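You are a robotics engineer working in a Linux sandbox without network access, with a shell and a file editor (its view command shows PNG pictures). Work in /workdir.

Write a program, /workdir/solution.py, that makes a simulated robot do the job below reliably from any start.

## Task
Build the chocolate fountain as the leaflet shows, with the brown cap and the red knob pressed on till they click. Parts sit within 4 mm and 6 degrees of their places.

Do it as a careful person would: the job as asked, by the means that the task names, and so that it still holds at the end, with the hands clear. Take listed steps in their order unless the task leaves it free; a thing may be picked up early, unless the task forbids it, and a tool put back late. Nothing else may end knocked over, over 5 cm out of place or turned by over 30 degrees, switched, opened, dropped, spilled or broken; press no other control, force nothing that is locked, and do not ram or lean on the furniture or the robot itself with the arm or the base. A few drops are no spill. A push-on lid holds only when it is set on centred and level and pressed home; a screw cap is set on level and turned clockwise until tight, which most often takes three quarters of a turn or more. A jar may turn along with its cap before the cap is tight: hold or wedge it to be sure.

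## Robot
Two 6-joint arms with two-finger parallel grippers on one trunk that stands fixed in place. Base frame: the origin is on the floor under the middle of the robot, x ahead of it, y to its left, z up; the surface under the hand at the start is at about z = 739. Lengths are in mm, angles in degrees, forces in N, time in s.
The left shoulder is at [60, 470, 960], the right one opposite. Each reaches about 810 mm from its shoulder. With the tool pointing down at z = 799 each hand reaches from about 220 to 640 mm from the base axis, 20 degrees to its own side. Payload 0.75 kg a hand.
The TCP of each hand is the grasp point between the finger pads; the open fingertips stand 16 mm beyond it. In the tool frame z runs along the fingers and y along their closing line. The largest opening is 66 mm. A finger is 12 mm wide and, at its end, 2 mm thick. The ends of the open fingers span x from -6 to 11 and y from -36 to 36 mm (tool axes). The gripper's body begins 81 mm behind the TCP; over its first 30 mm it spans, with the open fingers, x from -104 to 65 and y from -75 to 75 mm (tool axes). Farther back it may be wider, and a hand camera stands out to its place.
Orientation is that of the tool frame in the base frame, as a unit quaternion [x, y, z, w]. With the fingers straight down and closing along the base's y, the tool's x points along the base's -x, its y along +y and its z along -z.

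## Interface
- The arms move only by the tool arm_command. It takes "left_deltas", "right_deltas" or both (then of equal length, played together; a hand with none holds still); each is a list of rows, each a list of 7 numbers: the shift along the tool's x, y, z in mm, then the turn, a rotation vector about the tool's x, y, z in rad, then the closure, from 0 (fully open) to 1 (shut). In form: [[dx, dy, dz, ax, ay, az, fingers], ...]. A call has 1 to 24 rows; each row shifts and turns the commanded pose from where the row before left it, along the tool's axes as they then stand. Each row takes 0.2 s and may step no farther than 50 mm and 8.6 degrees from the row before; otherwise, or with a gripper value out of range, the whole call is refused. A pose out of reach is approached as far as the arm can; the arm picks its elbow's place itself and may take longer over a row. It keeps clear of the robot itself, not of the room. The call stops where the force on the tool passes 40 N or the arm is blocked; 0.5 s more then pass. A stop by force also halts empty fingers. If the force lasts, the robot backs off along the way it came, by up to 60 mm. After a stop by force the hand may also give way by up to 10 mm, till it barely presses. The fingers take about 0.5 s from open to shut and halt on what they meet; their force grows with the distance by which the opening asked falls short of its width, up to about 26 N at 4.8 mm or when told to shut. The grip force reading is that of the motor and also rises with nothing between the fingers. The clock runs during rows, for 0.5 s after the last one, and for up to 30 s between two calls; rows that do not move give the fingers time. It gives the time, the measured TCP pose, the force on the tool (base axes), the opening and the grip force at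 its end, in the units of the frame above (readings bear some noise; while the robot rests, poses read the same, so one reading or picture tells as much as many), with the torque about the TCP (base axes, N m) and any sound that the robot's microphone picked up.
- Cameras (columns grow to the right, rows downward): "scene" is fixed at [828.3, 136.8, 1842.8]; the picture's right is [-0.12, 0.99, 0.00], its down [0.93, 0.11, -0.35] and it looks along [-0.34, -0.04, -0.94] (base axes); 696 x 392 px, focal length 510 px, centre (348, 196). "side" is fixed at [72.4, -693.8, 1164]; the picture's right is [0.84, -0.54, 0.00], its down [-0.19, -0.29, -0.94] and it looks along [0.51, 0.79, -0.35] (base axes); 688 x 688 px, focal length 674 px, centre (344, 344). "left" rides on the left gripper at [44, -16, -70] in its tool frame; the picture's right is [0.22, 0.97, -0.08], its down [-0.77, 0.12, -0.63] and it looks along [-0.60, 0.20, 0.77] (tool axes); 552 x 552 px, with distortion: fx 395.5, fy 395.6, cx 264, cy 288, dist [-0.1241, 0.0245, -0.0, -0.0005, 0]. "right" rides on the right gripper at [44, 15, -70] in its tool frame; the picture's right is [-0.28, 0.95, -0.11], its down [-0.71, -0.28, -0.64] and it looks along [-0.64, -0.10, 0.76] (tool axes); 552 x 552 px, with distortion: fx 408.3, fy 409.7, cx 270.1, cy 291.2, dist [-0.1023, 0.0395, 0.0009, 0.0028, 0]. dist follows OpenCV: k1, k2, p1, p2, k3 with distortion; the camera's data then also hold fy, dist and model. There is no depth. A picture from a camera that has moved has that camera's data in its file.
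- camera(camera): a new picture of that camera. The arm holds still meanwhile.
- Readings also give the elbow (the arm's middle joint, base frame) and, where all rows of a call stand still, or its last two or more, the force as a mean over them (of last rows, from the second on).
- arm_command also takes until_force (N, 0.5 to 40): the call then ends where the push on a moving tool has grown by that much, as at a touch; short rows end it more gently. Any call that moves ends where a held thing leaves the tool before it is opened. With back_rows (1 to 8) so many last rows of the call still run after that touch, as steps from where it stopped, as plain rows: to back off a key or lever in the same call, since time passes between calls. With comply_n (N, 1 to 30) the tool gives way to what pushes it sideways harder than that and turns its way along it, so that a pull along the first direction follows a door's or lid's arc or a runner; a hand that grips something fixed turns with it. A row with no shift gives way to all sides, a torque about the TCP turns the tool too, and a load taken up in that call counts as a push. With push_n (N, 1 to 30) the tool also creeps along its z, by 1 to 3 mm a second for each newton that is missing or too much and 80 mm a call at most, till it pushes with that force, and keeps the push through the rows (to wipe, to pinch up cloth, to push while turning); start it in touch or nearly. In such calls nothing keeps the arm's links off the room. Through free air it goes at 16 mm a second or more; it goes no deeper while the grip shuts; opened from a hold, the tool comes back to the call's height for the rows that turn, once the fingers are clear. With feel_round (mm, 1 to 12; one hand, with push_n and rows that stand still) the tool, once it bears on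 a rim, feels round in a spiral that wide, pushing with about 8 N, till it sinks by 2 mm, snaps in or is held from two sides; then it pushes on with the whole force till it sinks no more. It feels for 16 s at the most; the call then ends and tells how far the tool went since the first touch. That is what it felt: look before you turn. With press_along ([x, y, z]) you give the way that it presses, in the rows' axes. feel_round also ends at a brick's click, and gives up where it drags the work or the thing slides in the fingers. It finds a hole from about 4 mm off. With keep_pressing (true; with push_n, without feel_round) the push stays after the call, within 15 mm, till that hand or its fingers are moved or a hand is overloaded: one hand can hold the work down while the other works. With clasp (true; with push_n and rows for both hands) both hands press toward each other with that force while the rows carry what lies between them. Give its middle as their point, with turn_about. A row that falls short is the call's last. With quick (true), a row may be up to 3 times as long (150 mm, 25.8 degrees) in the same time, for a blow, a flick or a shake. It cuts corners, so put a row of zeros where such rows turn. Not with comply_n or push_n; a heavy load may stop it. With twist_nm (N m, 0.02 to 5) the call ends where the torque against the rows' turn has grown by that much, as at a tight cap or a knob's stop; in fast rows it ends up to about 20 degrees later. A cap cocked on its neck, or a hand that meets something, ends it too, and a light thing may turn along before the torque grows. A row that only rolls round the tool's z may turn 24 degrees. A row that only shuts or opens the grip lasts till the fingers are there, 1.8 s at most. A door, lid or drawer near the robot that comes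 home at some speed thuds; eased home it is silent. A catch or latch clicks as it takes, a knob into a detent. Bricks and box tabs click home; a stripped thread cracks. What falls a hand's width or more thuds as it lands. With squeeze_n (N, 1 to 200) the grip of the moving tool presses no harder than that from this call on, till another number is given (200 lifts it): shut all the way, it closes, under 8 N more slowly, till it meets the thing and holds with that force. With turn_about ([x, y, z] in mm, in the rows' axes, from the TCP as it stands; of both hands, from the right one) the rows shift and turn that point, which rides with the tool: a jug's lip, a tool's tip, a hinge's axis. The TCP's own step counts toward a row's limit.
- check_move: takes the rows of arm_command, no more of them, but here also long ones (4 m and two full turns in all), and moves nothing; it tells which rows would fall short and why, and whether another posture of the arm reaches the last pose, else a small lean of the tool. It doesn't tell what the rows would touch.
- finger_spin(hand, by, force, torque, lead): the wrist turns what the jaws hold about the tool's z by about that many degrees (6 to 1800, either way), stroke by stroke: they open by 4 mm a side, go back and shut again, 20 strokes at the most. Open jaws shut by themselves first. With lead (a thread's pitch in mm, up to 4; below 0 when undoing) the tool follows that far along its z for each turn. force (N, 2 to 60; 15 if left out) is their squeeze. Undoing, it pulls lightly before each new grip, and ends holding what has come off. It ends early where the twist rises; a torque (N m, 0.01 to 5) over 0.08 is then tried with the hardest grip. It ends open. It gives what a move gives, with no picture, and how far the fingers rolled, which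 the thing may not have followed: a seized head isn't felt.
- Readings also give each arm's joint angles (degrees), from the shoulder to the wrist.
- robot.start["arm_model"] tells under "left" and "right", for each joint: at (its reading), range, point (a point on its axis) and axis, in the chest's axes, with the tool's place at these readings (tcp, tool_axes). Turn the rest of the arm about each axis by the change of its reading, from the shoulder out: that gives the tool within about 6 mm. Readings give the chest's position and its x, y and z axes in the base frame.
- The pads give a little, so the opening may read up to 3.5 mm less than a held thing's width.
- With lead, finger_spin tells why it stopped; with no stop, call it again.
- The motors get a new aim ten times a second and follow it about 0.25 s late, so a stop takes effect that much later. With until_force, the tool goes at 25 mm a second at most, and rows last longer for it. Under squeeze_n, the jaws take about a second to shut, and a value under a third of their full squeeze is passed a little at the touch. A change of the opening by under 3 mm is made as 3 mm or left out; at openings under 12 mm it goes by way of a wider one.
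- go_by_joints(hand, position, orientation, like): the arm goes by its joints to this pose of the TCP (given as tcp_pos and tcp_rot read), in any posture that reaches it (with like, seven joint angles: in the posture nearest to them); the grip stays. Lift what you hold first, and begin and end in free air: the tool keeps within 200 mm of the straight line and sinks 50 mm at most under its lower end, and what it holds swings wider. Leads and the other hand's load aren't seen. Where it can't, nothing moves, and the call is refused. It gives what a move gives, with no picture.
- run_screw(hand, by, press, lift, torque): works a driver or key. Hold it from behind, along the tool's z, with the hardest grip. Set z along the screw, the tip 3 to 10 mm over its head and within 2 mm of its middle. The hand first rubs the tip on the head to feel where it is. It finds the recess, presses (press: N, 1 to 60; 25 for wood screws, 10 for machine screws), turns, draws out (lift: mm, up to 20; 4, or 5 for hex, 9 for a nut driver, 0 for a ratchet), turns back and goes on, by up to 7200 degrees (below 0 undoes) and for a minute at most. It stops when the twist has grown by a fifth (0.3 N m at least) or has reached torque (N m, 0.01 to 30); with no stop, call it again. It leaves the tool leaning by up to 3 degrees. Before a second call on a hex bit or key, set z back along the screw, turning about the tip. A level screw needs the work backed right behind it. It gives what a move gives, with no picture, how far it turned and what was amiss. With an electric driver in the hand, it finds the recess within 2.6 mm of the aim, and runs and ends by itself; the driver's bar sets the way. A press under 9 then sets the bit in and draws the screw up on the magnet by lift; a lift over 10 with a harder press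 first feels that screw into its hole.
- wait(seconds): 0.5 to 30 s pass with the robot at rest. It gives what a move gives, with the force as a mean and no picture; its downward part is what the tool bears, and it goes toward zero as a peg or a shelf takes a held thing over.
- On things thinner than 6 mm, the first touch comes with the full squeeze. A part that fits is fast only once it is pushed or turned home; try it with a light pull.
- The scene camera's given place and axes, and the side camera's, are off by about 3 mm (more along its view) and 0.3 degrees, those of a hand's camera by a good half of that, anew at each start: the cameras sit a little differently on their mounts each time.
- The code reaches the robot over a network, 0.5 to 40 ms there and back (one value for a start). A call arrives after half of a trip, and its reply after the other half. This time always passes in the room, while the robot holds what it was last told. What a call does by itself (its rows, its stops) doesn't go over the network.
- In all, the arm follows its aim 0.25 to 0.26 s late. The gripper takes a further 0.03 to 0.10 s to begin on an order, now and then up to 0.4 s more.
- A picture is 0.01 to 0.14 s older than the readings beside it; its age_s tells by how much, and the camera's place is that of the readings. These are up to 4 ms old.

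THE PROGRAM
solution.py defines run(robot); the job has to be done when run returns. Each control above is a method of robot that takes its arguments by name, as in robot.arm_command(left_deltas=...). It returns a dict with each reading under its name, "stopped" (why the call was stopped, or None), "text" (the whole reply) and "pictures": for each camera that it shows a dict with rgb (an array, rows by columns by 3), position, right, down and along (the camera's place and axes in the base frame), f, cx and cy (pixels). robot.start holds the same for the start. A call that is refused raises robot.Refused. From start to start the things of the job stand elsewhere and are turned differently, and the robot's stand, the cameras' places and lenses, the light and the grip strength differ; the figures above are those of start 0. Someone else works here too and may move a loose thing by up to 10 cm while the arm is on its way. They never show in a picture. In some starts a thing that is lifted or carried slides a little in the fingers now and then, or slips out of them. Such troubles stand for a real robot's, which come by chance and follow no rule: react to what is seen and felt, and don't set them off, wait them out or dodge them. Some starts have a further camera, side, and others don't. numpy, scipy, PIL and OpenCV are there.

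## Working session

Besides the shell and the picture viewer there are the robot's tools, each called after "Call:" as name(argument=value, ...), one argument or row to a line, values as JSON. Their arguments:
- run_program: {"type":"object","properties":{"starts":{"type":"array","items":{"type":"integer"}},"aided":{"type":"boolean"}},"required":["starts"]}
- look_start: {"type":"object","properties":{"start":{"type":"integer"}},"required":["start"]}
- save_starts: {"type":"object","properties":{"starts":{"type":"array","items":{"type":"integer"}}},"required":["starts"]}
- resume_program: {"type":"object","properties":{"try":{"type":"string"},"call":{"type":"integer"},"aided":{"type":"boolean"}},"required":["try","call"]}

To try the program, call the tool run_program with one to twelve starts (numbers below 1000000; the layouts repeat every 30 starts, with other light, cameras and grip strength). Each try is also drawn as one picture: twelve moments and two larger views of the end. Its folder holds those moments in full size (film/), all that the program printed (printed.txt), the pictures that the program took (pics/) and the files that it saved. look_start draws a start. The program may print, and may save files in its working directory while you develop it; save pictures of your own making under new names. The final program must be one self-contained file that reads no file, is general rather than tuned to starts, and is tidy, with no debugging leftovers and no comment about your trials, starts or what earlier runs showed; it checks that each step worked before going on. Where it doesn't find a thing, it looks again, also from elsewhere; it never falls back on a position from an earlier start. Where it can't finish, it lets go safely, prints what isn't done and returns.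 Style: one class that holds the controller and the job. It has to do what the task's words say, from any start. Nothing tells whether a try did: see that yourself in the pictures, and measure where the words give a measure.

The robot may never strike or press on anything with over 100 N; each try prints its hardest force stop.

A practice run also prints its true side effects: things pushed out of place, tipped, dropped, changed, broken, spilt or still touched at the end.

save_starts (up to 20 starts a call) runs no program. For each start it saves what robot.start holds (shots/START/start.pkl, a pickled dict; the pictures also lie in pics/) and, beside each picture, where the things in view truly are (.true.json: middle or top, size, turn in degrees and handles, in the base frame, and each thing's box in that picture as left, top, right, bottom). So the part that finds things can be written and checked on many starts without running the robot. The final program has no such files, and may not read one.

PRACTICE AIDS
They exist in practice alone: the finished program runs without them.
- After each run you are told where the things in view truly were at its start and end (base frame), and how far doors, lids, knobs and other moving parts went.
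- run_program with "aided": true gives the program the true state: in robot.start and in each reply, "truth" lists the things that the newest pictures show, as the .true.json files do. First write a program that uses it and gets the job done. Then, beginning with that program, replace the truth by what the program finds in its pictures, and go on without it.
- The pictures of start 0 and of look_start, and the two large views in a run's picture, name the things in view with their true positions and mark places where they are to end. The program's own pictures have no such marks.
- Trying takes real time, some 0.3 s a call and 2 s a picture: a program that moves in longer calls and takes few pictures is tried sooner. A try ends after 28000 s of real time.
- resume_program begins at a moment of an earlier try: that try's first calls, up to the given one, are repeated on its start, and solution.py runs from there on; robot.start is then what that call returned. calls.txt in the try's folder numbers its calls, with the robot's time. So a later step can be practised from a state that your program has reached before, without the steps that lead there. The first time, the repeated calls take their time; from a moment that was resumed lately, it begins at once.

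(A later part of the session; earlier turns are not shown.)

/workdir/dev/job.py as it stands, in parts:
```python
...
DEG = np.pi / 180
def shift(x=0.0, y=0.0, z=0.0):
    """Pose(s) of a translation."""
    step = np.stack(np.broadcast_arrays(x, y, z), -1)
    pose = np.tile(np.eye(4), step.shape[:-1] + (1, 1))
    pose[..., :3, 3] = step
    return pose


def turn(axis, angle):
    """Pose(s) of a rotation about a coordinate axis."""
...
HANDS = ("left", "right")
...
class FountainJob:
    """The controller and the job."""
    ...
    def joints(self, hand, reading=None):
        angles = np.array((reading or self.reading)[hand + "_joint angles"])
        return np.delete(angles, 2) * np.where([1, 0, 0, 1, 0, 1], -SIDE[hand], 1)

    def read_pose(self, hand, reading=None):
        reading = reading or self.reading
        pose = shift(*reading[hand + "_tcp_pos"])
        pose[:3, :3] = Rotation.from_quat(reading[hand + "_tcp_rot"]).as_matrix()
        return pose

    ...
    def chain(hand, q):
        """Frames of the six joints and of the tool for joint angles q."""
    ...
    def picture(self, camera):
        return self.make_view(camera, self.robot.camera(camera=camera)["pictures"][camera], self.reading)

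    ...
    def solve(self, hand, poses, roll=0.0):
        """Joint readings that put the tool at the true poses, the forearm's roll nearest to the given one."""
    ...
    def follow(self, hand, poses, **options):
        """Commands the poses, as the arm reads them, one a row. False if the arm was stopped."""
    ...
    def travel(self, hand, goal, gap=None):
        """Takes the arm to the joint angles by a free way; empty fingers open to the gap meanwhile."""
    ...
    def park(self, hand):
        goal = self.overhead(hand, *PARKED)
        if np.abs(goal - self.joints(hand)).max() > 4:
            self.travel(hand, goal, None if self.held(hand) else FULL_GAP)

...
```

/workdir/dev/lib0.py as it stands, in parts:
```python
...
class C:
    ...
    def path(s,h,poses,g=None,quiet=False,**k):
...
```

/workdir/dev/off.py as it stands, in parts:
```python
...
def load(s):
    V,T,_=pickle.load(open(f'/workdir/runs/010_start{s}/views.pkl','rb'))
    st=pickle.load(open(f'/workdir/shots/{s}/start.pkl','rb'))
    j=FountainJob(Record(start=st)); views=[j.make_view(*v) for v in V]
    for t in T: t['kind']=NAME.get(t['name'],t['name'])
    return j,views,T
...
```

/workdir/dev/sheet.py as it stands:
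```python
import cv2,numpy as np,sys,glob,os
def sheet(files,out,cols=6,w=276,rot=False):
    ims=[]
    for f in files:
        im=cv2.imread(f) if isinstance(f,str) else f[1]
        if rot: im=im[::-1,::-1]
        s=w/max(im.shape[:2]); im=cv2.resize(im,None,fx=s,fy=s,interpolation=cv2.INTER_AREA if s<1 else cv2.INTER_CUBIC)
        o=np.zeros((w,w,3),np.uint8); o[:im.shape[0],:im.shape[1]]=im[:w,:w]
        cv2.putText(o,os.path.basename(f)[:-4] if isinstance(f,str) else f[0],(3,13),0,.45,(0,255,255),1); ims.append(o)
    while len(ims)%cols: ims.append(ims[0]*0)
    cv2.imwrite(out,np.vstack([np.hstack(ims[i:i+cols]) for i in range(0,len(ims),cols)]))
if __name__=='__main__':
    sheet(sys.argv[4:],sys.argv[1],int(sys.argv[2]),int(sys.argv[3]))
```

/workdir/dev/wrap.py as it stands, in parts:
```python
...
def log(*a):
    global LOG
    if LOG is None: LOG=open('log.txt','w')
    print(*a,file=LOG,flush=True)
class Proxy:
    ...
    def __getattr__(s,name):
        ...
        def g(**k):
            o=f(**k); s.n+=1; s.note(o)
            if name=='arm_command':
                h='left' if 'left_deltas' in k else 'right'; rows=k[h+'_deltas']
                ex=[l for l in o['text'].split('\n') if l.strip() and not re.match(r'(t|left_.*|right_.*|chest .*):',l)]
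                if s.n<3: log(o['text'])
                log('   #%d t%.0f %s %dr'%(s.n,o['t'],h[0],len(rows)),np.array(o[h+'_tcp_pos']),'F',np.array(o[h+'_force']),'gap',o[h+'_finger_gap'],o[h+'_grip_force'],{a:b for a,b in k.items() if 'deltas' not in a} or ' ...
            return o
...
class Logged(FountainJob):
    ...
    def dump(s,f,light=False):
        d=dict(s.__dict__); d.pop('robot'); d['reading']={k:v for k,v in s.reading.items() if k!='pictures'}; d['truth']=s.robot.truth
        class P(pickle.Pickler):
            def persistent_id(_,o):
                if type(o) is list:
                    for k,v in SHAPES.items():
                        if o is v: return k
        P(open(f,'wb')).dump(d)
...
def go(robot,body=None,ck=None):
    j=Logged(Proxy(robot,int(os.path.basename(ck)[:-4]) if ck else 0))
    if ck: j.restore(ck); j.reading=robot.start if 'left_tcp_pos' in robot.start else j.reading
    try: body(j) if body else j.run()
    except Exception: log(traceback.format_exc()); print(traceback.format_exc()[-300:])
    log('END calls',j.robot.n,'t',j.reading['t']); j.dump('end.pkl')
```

View /workdir/tmp/a.png

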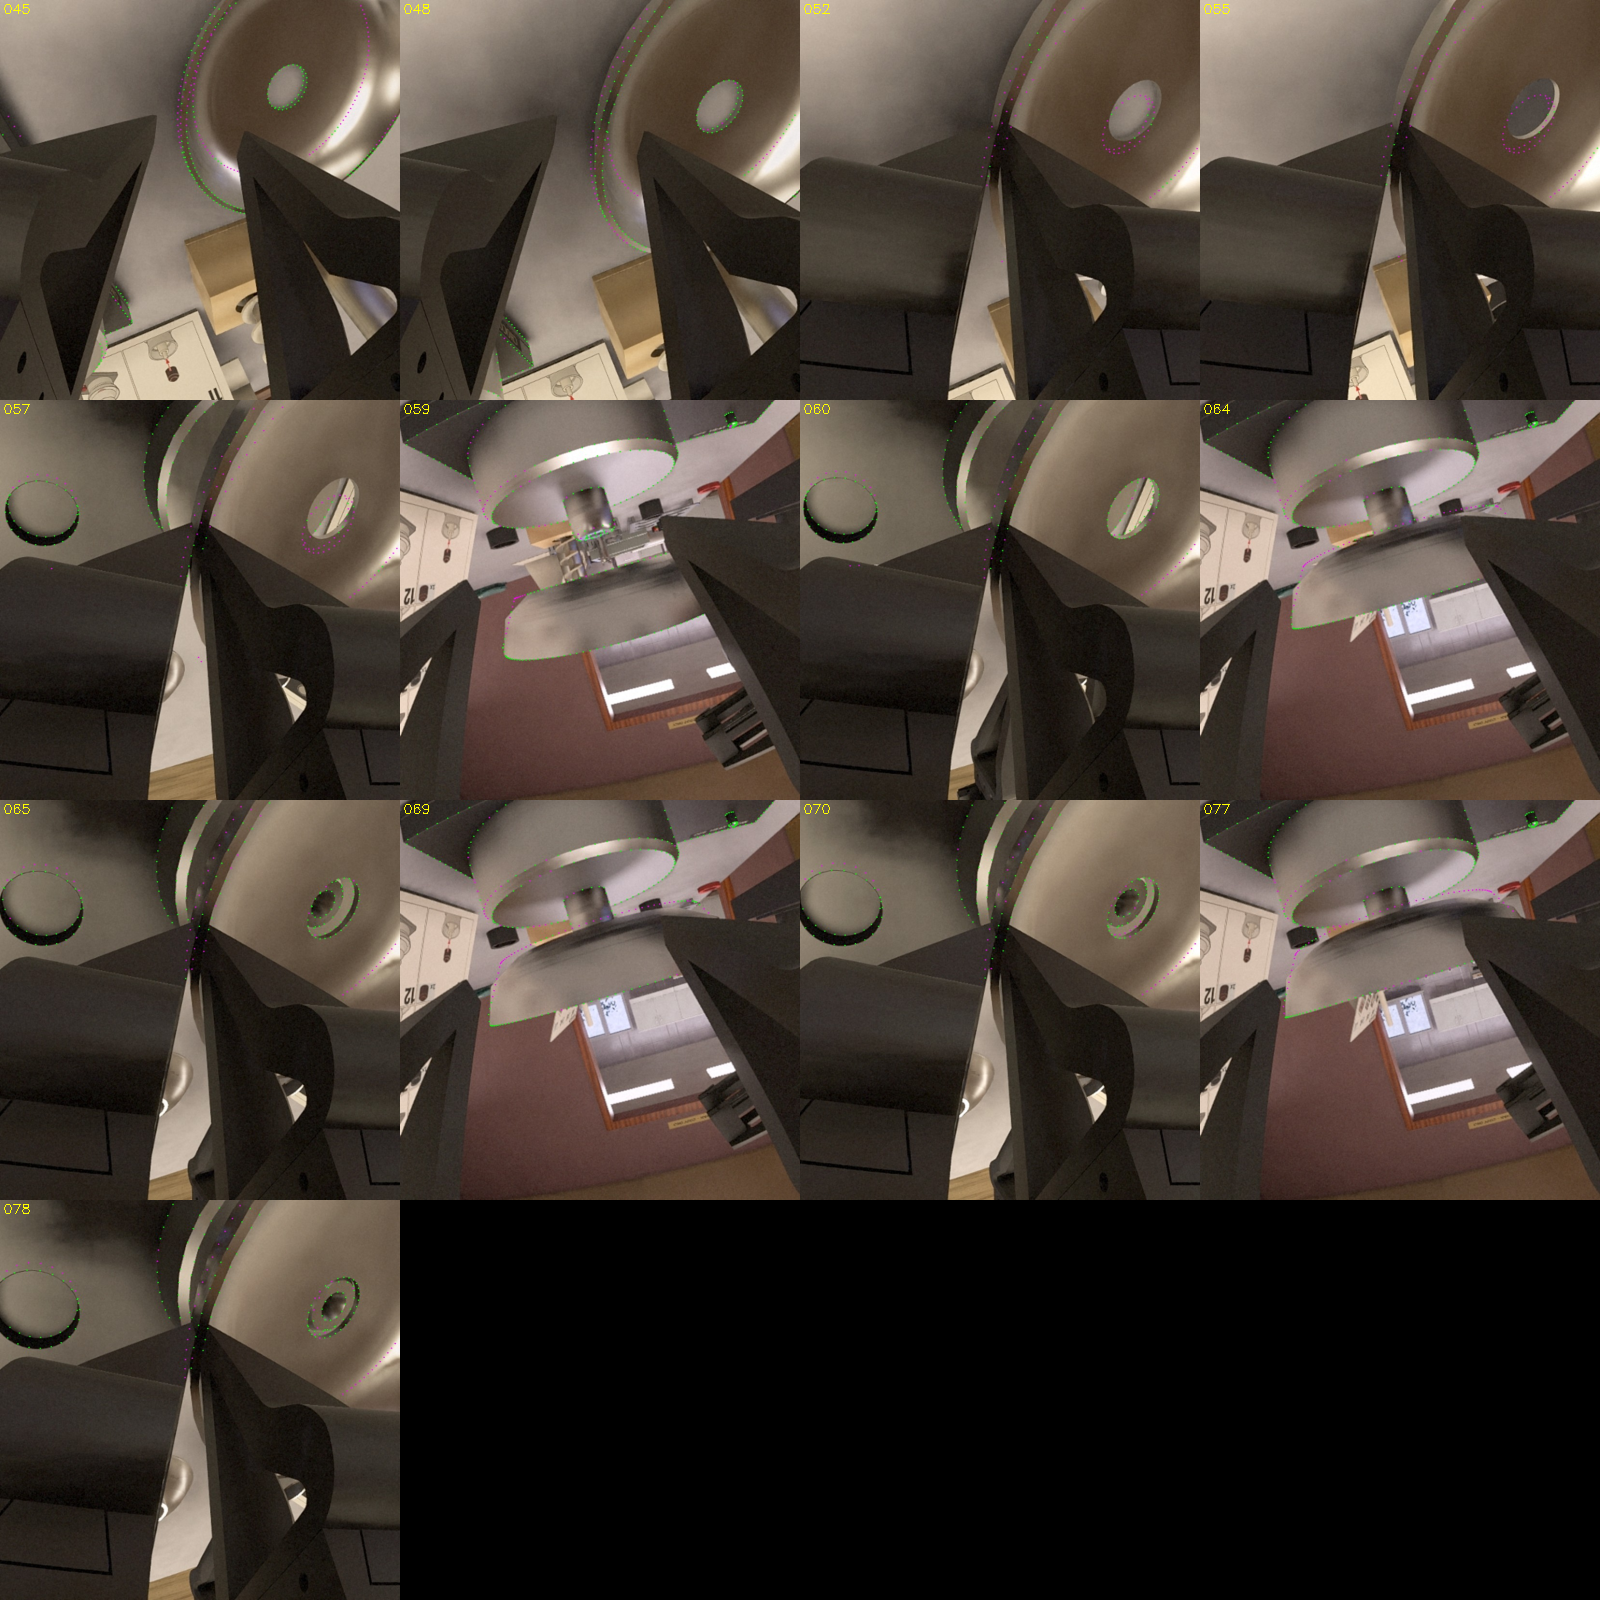

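```bash
cd /workdir; sed -i "s/r'(t|left_.\*|right_.\*|chest .\*):'/r'(t|left_.*|right_.*|chest .*|.* joints allow.*):'/" dev/wrap.py; grep -n "joints allow" dev/wrap.py | cut -c1-80; cat > solution.py <<'E'
import sys; sys.path.insert(0,'/workdir/dev')
from wrap import *
def body(j):
    for hand in HANDS: j.mounts[hand] = inv(j.read_pose(hand)) @ j.picture(hand).given
    for hand in ('right','left'): j.park(hand)
    D=[]; rng=np.random.default_rng(1)
    for hand,p,head,tilt in (('left',(480,0,960),-45,35),('right',(400,-300,930),20,20)):
        q0=j.solve(hand,shift(*p)@turn(Z,head)@turn(Y,180-tilt)); j.travel(hand,q0)
        c=j.solve(hand,j.command[hand],q0[3]); c0=c.copy(); sg=np.ones(6)
        for k in range(70):
            lim=np.array([.9,1.6,1.0,.8,.8,.8])
            sg=np.where(np.abs(c-c0)>lim,-np.sign(c-c0),sg)
            c=c+sg*rng.uniform(.06,.45,6) if k<45 else c0+rng.uniform(-1,1,6)*lim
            j.follow(hand,[j.chain(hand,c)[-1]])
            D.append((hand,c.copy(),j.joints(hand),j.solve(hand,j.read_pose(hand),q0[3]),j.reading[hand+'_force'],j.reading[hand+'_wrist_torque']))
        j.park(hand)
    pickle.dump(D,open('D.pkl','wb')); log({k:v for k,v in j.reading.items() if k not in('pictures','text')})
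def run(robot): go(robot,body)
E
```

```text
22:                ex=[l for l in o['text'].split('\n') if l.strip() and not re.
```

Call:
run_program(
  starts=[2,5],
  aided=true,
)

```text
start 2: the program ran to its end; ended at 125 s after 148 calls; force stops 0; side effects: none; picture: runs/012_start2/film.png
truly, at the start (base frame, mm): fountain base middle [463.0, -12.0, 788.0], turned -180.0 degrees; fountain basin middle [417.0, 218.0, 761.0], turned -169.0 degrees; shaft seal middle [278.0, 436.0, 749.0], turned 39.0 degrees; tower tube middle [573.0, 245.0, 809.0], turned 10.0 degrees; long spacer middle [409.0, 426.0, 761.0], turned -147.0 degrees; large tier middle [456.0, -260.0, 758.0], turned -110.0 degrees; short spacer middle [588.0, 442.0, 756.0], turned -38.0 degrees; medium tier middle [391.0, -410.0, 758.0], turned 159.0 degrees; short spacer middle [665.0, 243.0, 756.0], turned -117.0 degrees; small tier middle [667.0, -382.0, 758.0], turned -42.0 degrees; tower crown middle [690.0, -492.0, 757.0], turned 53.0 degrees; white auger middle [559.0, 159.0, 834.0], turned 103.0 degrees; auger guide middle [290.0, -114.0, 759.0], turned -15.0 degrees; skewer cup middle [597.0, -217.0, 778.0], turned 22.0 degrees; auger cap middle [315.0, 9.0, 754.0], turned -1.0 degrees; switch knob middle [309.0, -172.0, 752.0], turned 27.0 degrees
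truly, at the end (base frame, mm): fountain base middle [463.0, -12.0, 788.0], turned -180.0 degrees; fountain basin middle [417.0, 218.0, 761.0], turned -169.0 degrees; shaft seal middle [278.0, 436.0, 749.0], turned 39.0 degrees; tower tube middle [573.0, 245.0, 809.0], turned 10.0 degrees; long spacer middle [409.0, 426.0, 761.0], turned -147.0 degrees; large tier middle [456.0, -260.0, 758.0], turned -110.0 degrees; short spacer middle [588.0, 442.0, 756.0], turned -38.0 degrees; medium tier middle [391.0, -410.0, 758.0], turned 159.0 degrees; short spacer middle [665.0, 243.0, 756.0], turned -117.0 degrees; small tier middle [667.0, -382.0, 758.0], turned -42.0 degrees; tower crown middle [690.0, -492.0, 757.0], turned 53.0 degrees; white auger middle [559.0, 159.0, 834.0], turned 103.0 degrees; auger guide middle [290.0, -114.0, 759.0], turned -15.0 degrees; skewer cup middle [597.0, -217.0, 778.0], turned 22.0 degrees; auger cap middle [315.0, 9.0, 754.0], turned -1.0 degrees; switch knob middle [309.0, -172.0, 752.0], turned 27.0 degrees

start 5: the program ran to its end; ended at 125 s after 148 calls; force stops 0; side effects: none; picture: runs/012_start5/film.png
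truly, at the start (base frame, mm): fountain base middle [460.0, -32.0, 778.0], turned -80.0 degrees; fountain basin middle [385.0, 193.0, 751.0], turned -75.0 degrees; shaft seal middle [343.0, 382.0, 739.0], turned -23.0 degrees; tower tube middle [575.0, 191.0, 800.0], turned -140.0 degrees; long spacer middle [663.0, -337.0, 751.0], turned -166.0 degrees; large tier middle [357.0, -277.0, 748.0], turned 149.0 degrees; short spacer middle [406.0, 335.0, 746.0], turned -99.0 degrees; medium tier middle [445.0, -416.0, 748.0], turned -177.0 degrees; short spacer middle [476.0, 441.0, 746.0], turned 42.0 degrees; small tier middle [475.0, -240.0, 748.0], turned 121.0 degrees; tower crown middle [617.0, 316.0, 747.0], turned -25.0 degrees; white auger middle [732.0, 416.0, 824.0], turned 39.0 degrees; auger guide middle [332.0, 9.0, 749.0], turned 0.0 degrees; skewer cup middle [499.0, -325.0, 768.0], turned -40.0 degrees; auger cap middle [574.0, -51.0, 744.0], turned -82.0 degrees; switch knob middle [320.0, -149.0, 743.0], turned 166.0 degrees
truly, at the end (base frame, mm): fountain base middle [460.0, -32.0, 778.0], turned -80.0 degrees; fountain basin middle [385.0, 193.0, 751.0], turned -75.0 degrees; shaft seal middle [343.0, 382.0, 739.0], turned -23.0 degrees; tower tube middle [575.0, 191.0, 800.0], turned -140.0 degrees; long spacer middle [663.0, -337.0, 751.0], turned -166.0 degrees; large tier middle [357.0, -277.0, 748.0], turned 149.0 degrees; short spacer middle [406.0, 335.0, 746.0], turned -99.0 degrees; medium tier middle [445.0, -416.0, 748.0], turned -177.0 degrees; short spacer middle [476.0, 441.0, 746.0], turned 42.0 degrees; small tier middle [475.0, -240.0, 748.0], turned 121.0 degrees; tower crown middle [617.0, 316.0, 747.0], turned -25.0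 degrees; white auger middle [732.0, 416.0, 824.0], turned 39.0 degrees; auger guide middle [332.0, 9.0, 749.0], turned 0.0 degrees; skewer cup middle [499.0, -325.0, 768.0], turned -40.0 degrees; auger cap middle [574.0, -51.0, 744.0], turned -82.0 degrees; switch knob middle [320.0, -149.0, 743.0], turned 166.0 degrees
```

```bash
cd /workdir; tail -2 runs/012_start2/log.txt | cut -c1-900; cat > dev/plot.py <<'E'
import cv2,numpy as np
def plot(x,y,title='',w=330,line=True,col=None):
    im=np.full((w,w,3),255,np.uint8); x=np.asarray(x,float); y=np.asarray(y,float)
    f=lambda v:(v-v.min())/(np.ptp(v)+1e-9)
    P=np.c_[15+f(x)*(w-30),w-20-f(y)*(w-55)].astype(int)
    if line: cv2.polylines(im,[P.astype(np.int32)],False,(200,200,200))
    for i,p in enumerate(P): cv2.circle(im,tuple(p),2,(200,0,0) if col is None or col[i] else (0,0,220),-1)
    cv2.putText(im,title+' y %.2f..%.2f'%(y.min(),y.max()),(3,14),0,.42,(0,0,0)); cv2.putText(im,'x %.2f..%.2f'%(x.min(),x.max()),(3,w-4),0,.42,(0,0,0)); cv2.rectangle(im,(0,0),(w-1,w-1),(0,0,0))
    return im
E
cat > dev/t9.py <<'E'
from off import *
from plot import plot
rows=[]
for s in (2,5):
    D=pickle.load(open(f'runs/012_start{s}/D.pkl','rb'))
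    for h in HANDS:
        c,q,qi=(np.array([d[i] for d in D if d[0]==h]) for i in (1,2,3))
        e=c-qi; dq=np.diff(qi,axis=0)
        print(s,h,'q-qi',(q-qi).mean(0),(q-qi).std(0))
        for i in range(6):
            up,dn=e[1:,i][dq[:,i]>.06],e[1:,i][dq[:,i]<-.06]
            print('  ',i,'hi %.2f+-%.2f lo %.2f+-%.2f'%(up.mean(),up.std(),dn.mean(),dn.std()))
        rows.append(np.hstack([plot(dq[:,i],e[1:,i],f'{s}{h[0]} j{i} e vs dq',270,False,np.arange(69)<44) for i in range(5)]))
cv2.imwrite('tmp/a.png',np.vstack(rows))
E
python3 dev/t9.py
```

```text
{'stopped': None, 't': 124.7, 'left_tcp_pos': [259.3, 438.7, 1017.3], 'left_tcp_rot': [0.037, 0.999, -0.009, 0.001], 'left_force': [2.5, -0.6, 1.6], 'left_wrist_torque': [-0.01, -0.06, -0.01], 'left_finger_gap': 66.1, 'left_grip_force': 0.1, 'left_joint angles': [7.9, -29.7, 0.0, 126.1, 1.0, 83.5, 3.5], 'left_elbow': [-36.1, 482.9, 1250.0], 'right_tcp_pos': [261.5, -437.7, 1017.0], 'right_tcp_rot': [-0.038, 0.999, 0.008, 0.002], 'right_force': [3.2, 2.0, 1.1], 'right_wrist_torque': [0.0, -0.02, -0.06], 'right_finger_gap': 66.1, 'right_grip_force': 0.1, 'right_joint angles': [8.2, -29.4, 0.0, 125.8, 0.9, 83.2, 3.7], 'right_elbow': [-34.1, -484.0, 1250.9], "right joints allow a turn about the tool's z of": [170.0, -170.0], 'chest position': [0.1, 0.1, 960.0], 'chest axes': [[1.0, 0.0, 0.0], [0.0, 1.0, 0.0], [0.0, 0.0, 1.0]], 'truth': [{'name': 'fountain base', 'centre': [463.0, -12.0, 788.
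END calls 148 t 124.7
2 left q-qi [ 0.    0.02 -0.05  0.    0.07  0.05] [0.04 0.04 0.09 0.09 0.09 0.09]
   0 hi 0.17+-0.10 lo -0.30+-0.10
   1 hi 0.14+-0.42 lo -1.19+-0.26
   2 hi 0.03+-0.36 lo -0.24+-0.29
   3 hi 0.13+-0.26 lo 0.08+-0.21
   4 hi -0.25+-0.22 lo -0.21+-0.27
   5 hi 0.13+-0.24 lo -0.11+-0.27
2 right q-qi [-0.01  0.01 -0.02  0.01  0.04 -0.06] [0.05 0.04 0.05 0.08 0.07 0.1 ]
   0 hi 0.27+-0.14 lo -0.17+-0.21
   1 hi 0.51+-0.12 lo -0.45+-0.20
   2 hi 0.00+-0.15 lo -0.64+-0.20
   3 hi -0.62+-0.20 lo -0.61+-0.24
   4 hi 0.23+-0.21 lo 0.20+-0.16
   5 hi 0.37+-0.30 lo 0.27+-0.26
5 left q-qi [-0.    0.01 -0.04 -0.01  0.06  0.06] [0.04 0.05 0.08 0.09 0.09 0.09]
   0 hi 0.17+-0.07 lo -0.33+-0.08
   1 hi -0.24+-0.57 lo -1.26+-0.29
   2 hi 0.31+-0.26 lo 0.05+-0.29
   3 hi 0.16+-0.24 lo 0.11+-0.24
   4 hi -0.43+-0.24 lo -0.42+-0.27
   5 hi 0.12+-0.35 lo -0.17+-0.38
5 right q-qi [-0.01  0.01 -0.03  0.01  0.06 -0.07] [0.05 0.04 0.05 0.08 0.07 0.11]
   0 hi 0.35+-0.17 lo -0.27+-0.16
   1 hi 0.56+-0.23 lo -0.44+-0.18
   2 hi -0.03+-0.25 lo -0.75+-0.24
   3 hi -0.70+-0.23 lo -0.70+-0.27
   4 hi 0.27+-0.22 lo 0.08+-0.19
   5 hi 0.32+-0.29 lo 0.15+-0.24
```

View /workdir/tmp/a.png

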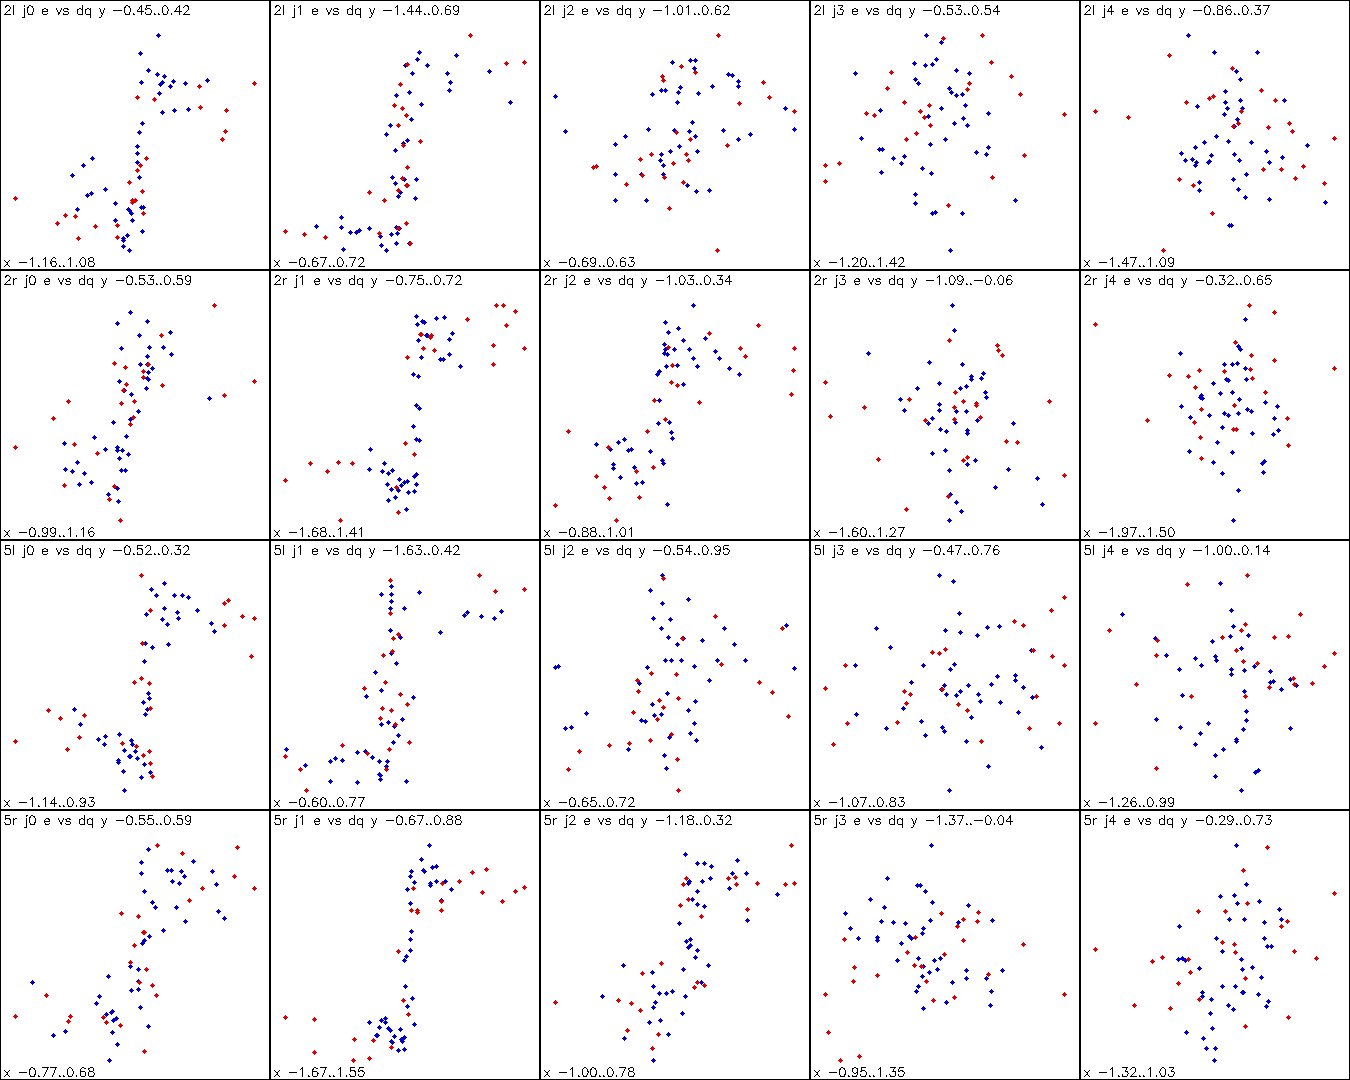

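```bash
cd /workdir; python3 - <<'E'
s=open('solution.py').read()
s=s.replace("j.follow(hand,[j.chain(hand,c)[-1]])","w=np.array([0,-.45*np.sign(c[1]-j.joints(hand)[1]+(.35 if hand=='left' else 0)),0,0,0,0]); j.follow(hand,j.chain(hand,np.array([c+w,c,c+w,c]))[-1])")
open('solution.py','w').write(s)
E
sed -i 's/012_start/013_start/; s/for s in (2,5)/for s in (2,)/' dev/t9.py
```

```text
(no output)
```

Call:
run_program(
  starts=[2],
  aided=true,
)

```text
start 2: the program ran to its end; ended at 209 s after 148 calls; force stops 0; side effects: none; picture: runs/013_start2/film.png
truly, at the start (base frame, mm): fountain base middle [463.0, -12.0, 788.0], turned -180.0 degrees; fountain basin middle [417.0, 218.0, 761.0], turned -169.0 degrees; shaft seal middle [278.0, 436.0, 749.0], turned 39.0 degrees; tower tube middle [573.0, 245.0, 809.0], turned 10.0 degrees; long spacer middle [409.0, 426.0, 761.0], turned -147.0 degrees; large tier middle [456.0, -260.0, 758.0], turned -110.0 degrees; short spacer middle [588.0, 442.0, 756.0], turned -38.0 degrees; medium tier middle [391.0, -410.0, 758.0], turned 159.0 degrees; short spacer middle [665.0, 243.0, 756.0], turned -117.0 degrees; small tier middle [667.0, -382.0, 758.0], turned -42.0 degrees; tower crown middle [690.0, -492.0, 757.0], turned 53.0 degrees; white auger middle [559.0, 159.0, 834.0], turned 103.0 degrees; auger guide middle [290.0, -114.0, 759.0], turned -15.0 degrees; skewer cup middle [597.0, -217.0, 778.0], turned 22.0 degrees; auger cap middle [315.0, 9.0, 754.0], turned -1.0 degrees; switch knob middle [309.0, -172.0, 752.0], turned 27.0 degrees
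truly, at the end (base frame, mm): fountain base middle [463.0, -12.0, 788.0], turned -180.0 degrees; fountain basin middle [417.0, 218.0, 761.0], turned -169.0 degrees; shaft seal middle [278.0, 436.0, 749.0], turned 39.0 degrees; tower tube middle [573.0, 245.0, 809.0], turned 10.0 degrees; long spacer middle [409.0, 426.0, 761.0], turned -147.0 degrees; large tier middle [456.0, -260.0, 758.0], turned -110.0 degrees; short spacer middle [588.0, 442.0, 756.0], turned -38.0 degrees; medium tier middle [391.0, -410.0, 758.0], turned 159.0 degrees; short spacer middle [665.0, 243.0, 756.0], turned -117.0 degrees; small tier middle [667.0, -382.0, 758.0], turned -42.0 degrees; tower crown middle [690.0, -492.0, 757.0], turned 53.0 degrees; white auger middle [559.0, 159.0, 834.0], turned 103.0 degrees; auger guide middle [290.0, -114.0, 759.0], turned -15.0 degrees; skewer cup middle [597.0, -217.0, 778.0], turned 22.0 degrees; auger cap middle [315.0, 9.0, 754.0], turned -1.0 degrees; switch knob middle [309.0, -172.0, 752.0], turned 27.0 degrees
```

```bash
cd /workdir; python3 dev/t9.py
```

```text
2 left q-qi [ 0.    0.02 -0.06 -0.01  0.08  0.05] [0.04 0.05 0.08 0.08 0.09 0.08]
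   0 hi 0.23+-0.08 lo -0.16+-0.08
   1 hi -0.29+-0.59 lo -1.51+-0.33
   2 hi 0.31+-0.25 lo 0.18+-0.28
   3 hi 0.05+-0.15 lo 0.09+-0.18
   4 hi -0.41+-0.25 lo -0.27+-0.26
   5 hi 0.22+-0.16 lo 0.04+-0.23
2 right q-qi [ 0.    0.02 -0.02  0.01  0.05 -0.04] [0.04 0.04 0.05 0.08 0.07 0.1 ]
   0 hi 0.26+-0.11 lo -0.16+-0.14
   1 hi 0.49+-0.22 lo -0.46+-0.28
   2 hi 0.12+-0.18 lo -0.30+-0.18
   3 hi -0.62+-0.22 lo -0.51+-0.22
   4 hi -0.02+-0.21 lo 0.04+-0.16
   5 hi 0.40+-0.25 lo 0.37+-0.35
```

View /workdir/tmp/a.png

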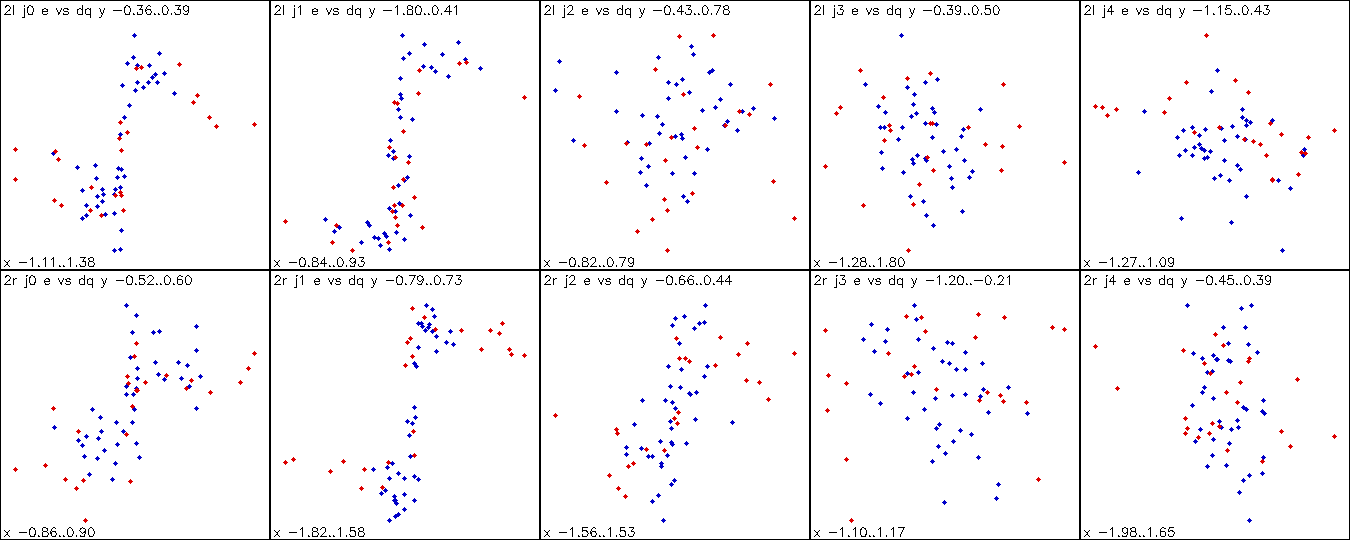

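```bash
cd /workdir; cat > dev/t10.py <<'E'
from off import *
from plot import plot
rows=[]
def tau(h,q,F,M):
    fr=FountainJob.chain(h,q); p=fr[-1][:3,3]
    return np.array([f[:3,a]@(np.array(M)+np.cross((p-f[:3,3])/1000,F)) for f,a in zip(fr,(Z,Y,Y,Z,Y,Z))])
for r in ('012','013'):
    D=pickle.load(open(f'runs/{r}_start2/D.pkl','rb'))
    for h in HANDS:
        c,q,qi,F,M=(np.array([d[i] for d in D if d[0]==h]) for i in (1,2,3,4,5))
        T=np.array([tau(h,*a) for a in zip(q,F,M)]); e=c-q
        rows.append(np.hstack([plot(e[:,i],T[:,i],f'{r}{h[0]} j{i} tau vs e',270,False,np.arange(70)<45) for i in range(5)]))
        if r=='012' and h=='right':
            for k in range(30):
                E=FountainJob.chain(h,c[k])[-1]; Q=FountainJob.chain(h,qi[k])[-1]
                print(c[k]-c[0],(q[k]-q[0]).round(1),T[k,:5])
cv2.imwrite('tmp/a.png',np.vstack(rows))
E
python3 dev/t10.py
```

```text
[0. 0. 0. 0. 0. 0.] [0. 0. 0. 0. 0. 0.] [-0.02 -0.    1.03 -0.05  0.58]
[0.16 0.21 0.27 0.12 0.17 0.22] [0.2 0.3 0.  0.3 0.3 0.1] [-0.18  0.24  0.88 -0.11  0.42]
[0.41 0.58 0.58 0.4  0.57 0.36] [0.4 0.4 0.3 0.5 0.3 0.3] [ 0.07 -0.81 -0.71 -0.1  -0.13]
[0.51 0.8  0.69 0.68 0.85 0.47] [0.5 0.8 0.3 0.6 0.9 0.5] [-0.16 -0.64 -0.3  -0.12  0.  ]
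[0.85 1.08 0.92 0.26 0.46 0.62] [0.8 1.  0.3 0.6 0.8 0.5] [ 0.07 -0.25 -0.21  0.01  0.03]
[ 0.72  1.49  0.8  -0.1   0.27  0.42] [0.8 1.5 0.3 0.4 0.5 0.5] [-0.37 -0.6  -0.63 -0.06 -0.09]
[ 0.44  1.07  0.74 -0.22 -0.07  0.2 ] [0.8 1.5 0.3 0.1 0.  0.4] [-0.09 -0.2  -0.91  0.05 -0.42]
[ 0.27  0.64  0.57 -0.56 -0.5  -0.15] [ 0.8  1.5  0.3 -0.4 -0.1  0.1] [-0.06  0.45 -0.38  0.05 -0.32]
[-0.06  0.29  0.2  -0.72 -0.81 -0.53] [ 0.5  1.2  0.3 -0.4 -0.6 -0.2] [ 0.45  0.52 -0.12  0.28 -0.22]
[-0.47 -0.12 -0.21 -0.82 -1.01 -0.76] [ 0.   0.6  0.3 -0.5 -1.  -0.8] [0.03 0.96 0.78 0.06 0.21]
[-0.88 -0.34 -0.38 -0.89 -0.84 -1.13] [-0.5  0.6 -0.1 -0.2 -0.9 -1.6] [0.15 0.99 0.77 0.07 0.07]
[-0.95 -0.47 -0.56 -1.16 -0.64 -0.73] [-0.5  0.4 -0.2 -0.4 -0.5 -1.5] [0.   1.05 0.78 0.03 0.07]
[-1.09 -0.75 -0.92 -0.73 -0.24 -0.61] [-0.6  0.3 -0.6 -0.4 -0.3 -1.2] [0.19 1.11 1.11 0.03 0.21]
[-1.46 -1.07 -1.15 -0.66 -0.11 -0.26] [-0.9 -0.1 -1.  -0.3  0.1 -0.4] [-0.13  1.12  0.78 -0.07  0.04]
[-1.36 -1.25 -1.31 -0.31  0.09 -0.17] [-0.9 -0.3 -1.1 -0.3  0.1 -0.4] [-0.05  0.98  0.69 -0.05  0.01]
[-1.16 -1.44 -0.97 -0.13  0.42  0.1 ] [-0.9 -0.6 -1.1  0.1  0.2 -0.3] [ 0.16  0.58 -0.15 -0.01 -0.29]
[-0.75 -1.79 -0.75  0.12  0.66  0.5 ] [-0.8 -1.  -1.1  0.1  0.6  0.4] [ 0.08  0.22 -0.89  0.04 -0.68]
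[-0.64 -2.01 -0.48  0.35  0.37  0.76] [-0.8 -1.1 -1.1  1.   0.7  0.4] [ 0.02 -0.04 -1.44  0.03 -0.79]
[-0.42 -1.68 -0.29  0.65  0.02  0.65] [-0.6 -1.1 -0.7  1.   0.   0.4] [-0.24 -0.07 -0.99 -0.16 -0.48]
[-0.23 -1.25  0.15  0.2  -0.05  0.27] [-0.4 -1.1 -0.3  0.9  0.   0.1] [-0.15 -0.4  -0.7  -0.01 -0.28]
[ 0.2  -0.84  0.49 -0.12 -0.39 -0.02] [ 0.3 -1.1  0.2  0.  -0.4  0. ] [-0.31 -0.87 -1.02 -0.08 -0.23]
[ 0.56 -0.59  0.63 -0.22 -0.81 -0.37] [ 0.4 -0.8  0.3  0.3 -0.8 -0.4] [-0.21 -0.52 -0.53 -0.08 -0.09]
[ 0.69 -0.21  0.81 -0.53 -1.01 -0.52] [ 0.7 -0.4  0.5 -0.2 -1.1 -0.5] [-0.22 -0.73 -0.32 -0.11  0.12]
[ 0.56 -0.12  0.72 -0.61 -0.91 -0.9 ] [ 0.7 -0.2  0.5 -0.4 -1.1 -0.5] [-0.35 -0.43 -0.26 -0.06 -0.04]
[ 0.3  -0.01  0.46 -0.89 -0.66 -1.04] [ 0.7 -0.1  0.5 -0.4 -0.8 -1. ] [-0.12 -0.33  0.33 -0.02  0.25]
[ 0.07  0.39  0.25 -1.14 -0.23 -1.19] [ 0.4  0.2  0.5 -0.5 -0.6 -1.4] [-0.02  0.17  0.8   0.06  0.42]
[-0.27  0.64 -0.12 -0.94  0.04 -0.99] [ 0.3  0.7  0.1 -0.7  0.1 -1.4] [-0.04  0.3   1.35  0.01  0.65]
[-0.67  1.06 -0.43 -0.5   0.38 -0.61] [-0.2  1.2 -0.2 -0.3  0.3 -1.2] [0.22 0.46 1.55 0.07 0.7 ]
[-1.08  1.22 -0.87 -0.29  0.64 -0.48] [-0.5  1.2 -0.4 -0.2  0.3 -0.6] [-0.28  0.35  1.41 -0.1   0.71]
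[-1.46  1.41 -1.2  -0.14  0.44 -0.27] [-0.9  1.3 -0.8  0.   0.4 -0.6] [-0.13  0.28  1.54 -0.14  0.77]
```

View /workdir/tmp/a.png

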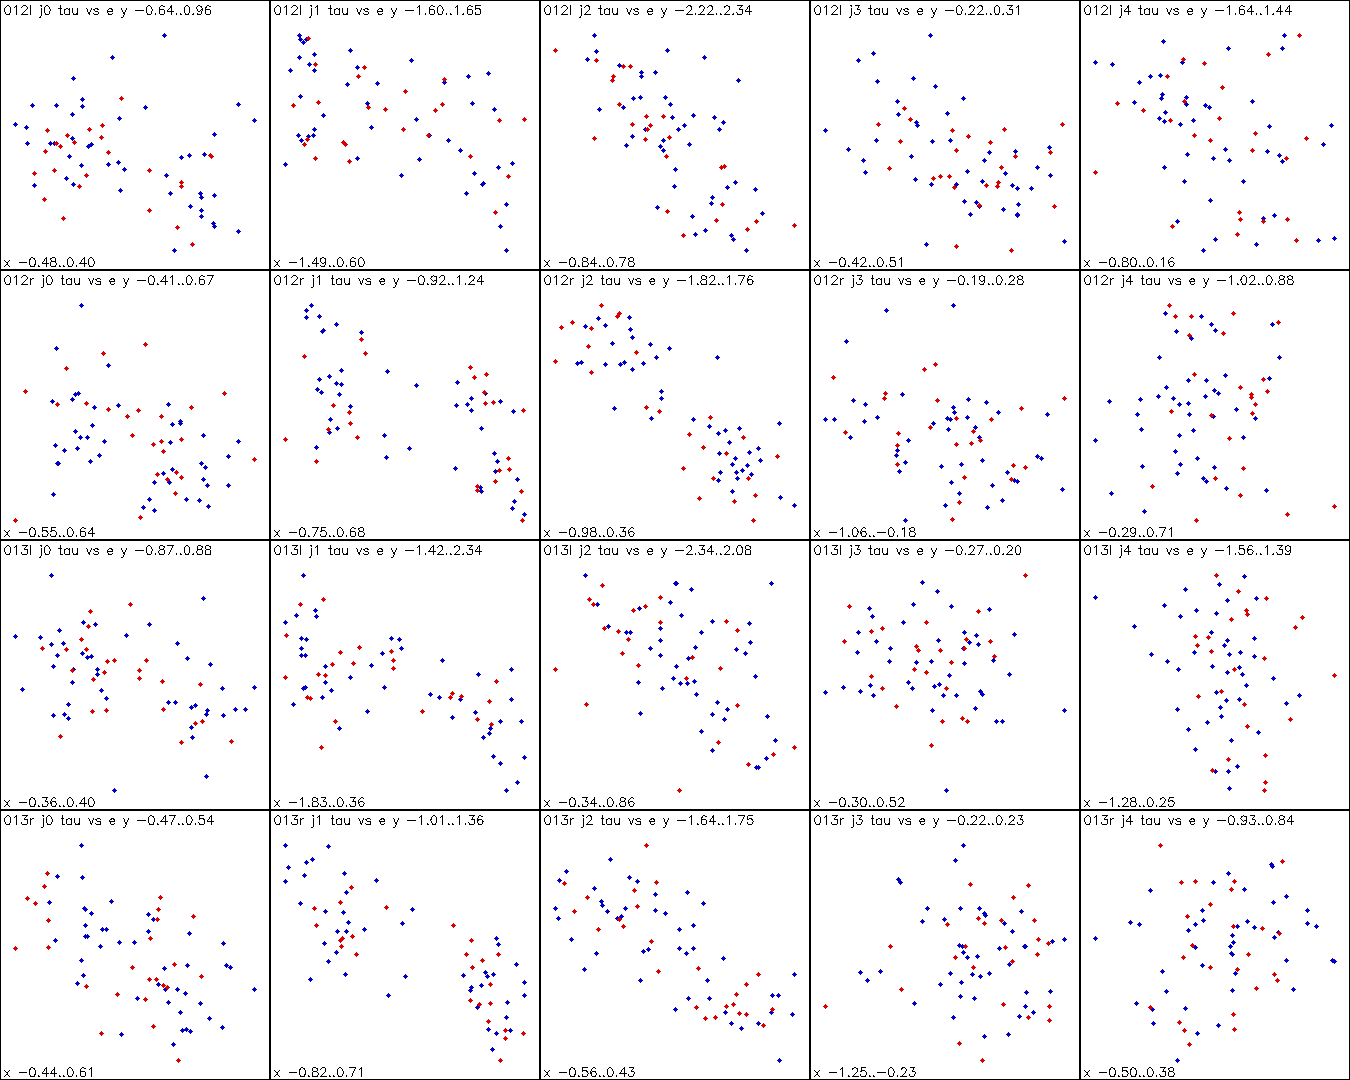

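```bash
cd /workdir; cat > dev/t11.py <<'E'
from off import *
def jac(h,q):
    fr=FountainJob.chain(h,q); p=fr[-1][:3,3]
    return np.array([np.r_[np.cross(f[:3,a],p-f[:3,3])/1000,f[:3,a]] for f,a in zip(fr,(Z,Y,Y,Z,Y,Z))]).T
S=[]
for r,s in (('012',2),('012',5),('013',2)):
    D=pickle.load(open(f'runs/{r}_start{s}/D.pkl','rb'))
    for h in HANDS:
        c,q,qi=(np.array([d[i] for d in D if d[0]==h]) for i in (1,2,3)); S.append((r,h,jac(h,c[0]),c*DEG,(q+qi)/2*DEG))
for a,b in ((0,2),(1,3)):
    print('same commands, other start: diff std',((S[a][4]-S[b][4])/DEG).std(0), 'median abs',np.median(np.abs((S[a][4]-S[b][4])/DEG-np.median((S[a][4]-S[b][4])/DEG,0)),0))
rng=np.random.default_rng(0); N=3000
P=np.c_[rng.choice([.005,.01,.02,.03,.05,.07,.1,.15,.2],N),rng.choice([.05,.1,.15,.2,.25,.3,.5,1],N),rng.choice([.5,1,1.5,2],N)/1000,rng.choice([.005,.0087,.01,.0175,.02,.035],N),rng.choice([.5,.7,1,1],N)]
for sub in (1,2,4,10):
  tot=[]
  for r,h,J,c,q in S[:2]:
    W=np.ones((N,6)); W[:,3:]=P[:,1:2]; JW=W[:,:,None]*J
    G=P[:,4,None,None]*np.swapaxes(JW,1,2)@inv(JW@np.swapaxes(JW,1,2)+P[:,0,None,None]**2*np.eye(6))@JW
    x=np.tile(c[0],(N,1)); X_=[]
    for k in range(1,len(c)):
        for i in range(sub):
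            t=c[k-1]+(c[k]-c[k-1])*(i+1)/sub
            for it in range(8):
                e=(t-x)@J.T; act=(norm(e[:,:3],axis=1)>P[:,2])|(norm(e[:,3:],axis=1)>P[:,3])
                if not act.any(): break
                x[act]+=(G[act]@(t-x[act])[...,None])[...,0]
        X_.append(x-q[k])
    tot.append((np.array(X_)[3:,:,3:]/DEG).std(0))
  tot=np.hstack(tot)
  for i in np.argsort(tot.mean(1))[:4]: print(sub,P[i]*(1,1,1000,100,1),tot[i])
E
python3 dev/t11.py
```

```text
same commands, other start: diff std [0.11 0.14 0.22 0.27 0.26 0.26] median abs [0.07 0.09 0.16 0.2  0.18 0.15]
same commands, other start: diff std [0.17 0.15 0.21 0.31 0.23 0.33] median abs [0.13 0.11 0.14 0.23 0.15 0.29]
1 [0.01 0.1  2.   0.5  0.5 ] [0.2  0.22 0.23 0.2  0.18 0.25]
1 [0.01 0.1  2.   0.5  0.5 ] [0.21 0.22 0.23 0.2  0.18 0.25]
1 [0.01 0.1  2.   0.5  0.5 ] [0.21 0.22 0.23 0.2  0.18 0.25]
1 [0.01 0.25 2.   0.5  0.5 ] [0.2  0.22 0.23 0.2  0.18 0.25]
2 [0.01 0.15 2.   0.5  0.5 ] [0.2  0.22 0.23 0.2  0.17 0.25]
2 [0.01 0.25 2.   0.5  0.5 ] [0.2  0.22 0.23 0.2  0.17 0.25]
2 [0.01 0.2  2.   0.5  0.5 ] [0.2  0.22 0.23 0.2  0.17 0.25]
2 [0.01 0.2  2.   0.5  0.5 ] [0.2  0.22 0.23 0.2  0.17 0.25]
4 [0.01 0.1  2.   0.5  0.5 ] [0.2  0.22 0.23 0.21 0.17 0.25]
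4 [0.01 0.1  2.   0.5  0.5 ] [0.2  0.22 0.23 0.21 0.17 0.25]
4 [0.02 0.2  1.5  0.5  0.5 ] [0.2  0.22 0.23 0.2  0.17 0.25]
4 [0.02 0.2  1.5  0.5  0.5 ] [0.2  0.22 0.23 0.2  0.17 0.25]
10 [0.01 0.15 2.   0.5  0.5 ] [0.2  0.22 0.23 0.2  0.17 0.25]
10 [0.01 0.2  2.   0.5  0.5 ] [0.2  0.22 0.23 0.2  0.17 0.25]
10 [0.01 0.2  2.   0.5  0.5 ] [0.2  0.22 0.23 0.2  0.17 0.25]
10 [0.01 0.3  2.   0.5  0.5 ] [0.2  0.22 0.23 0.2  0.17 0.25]
```

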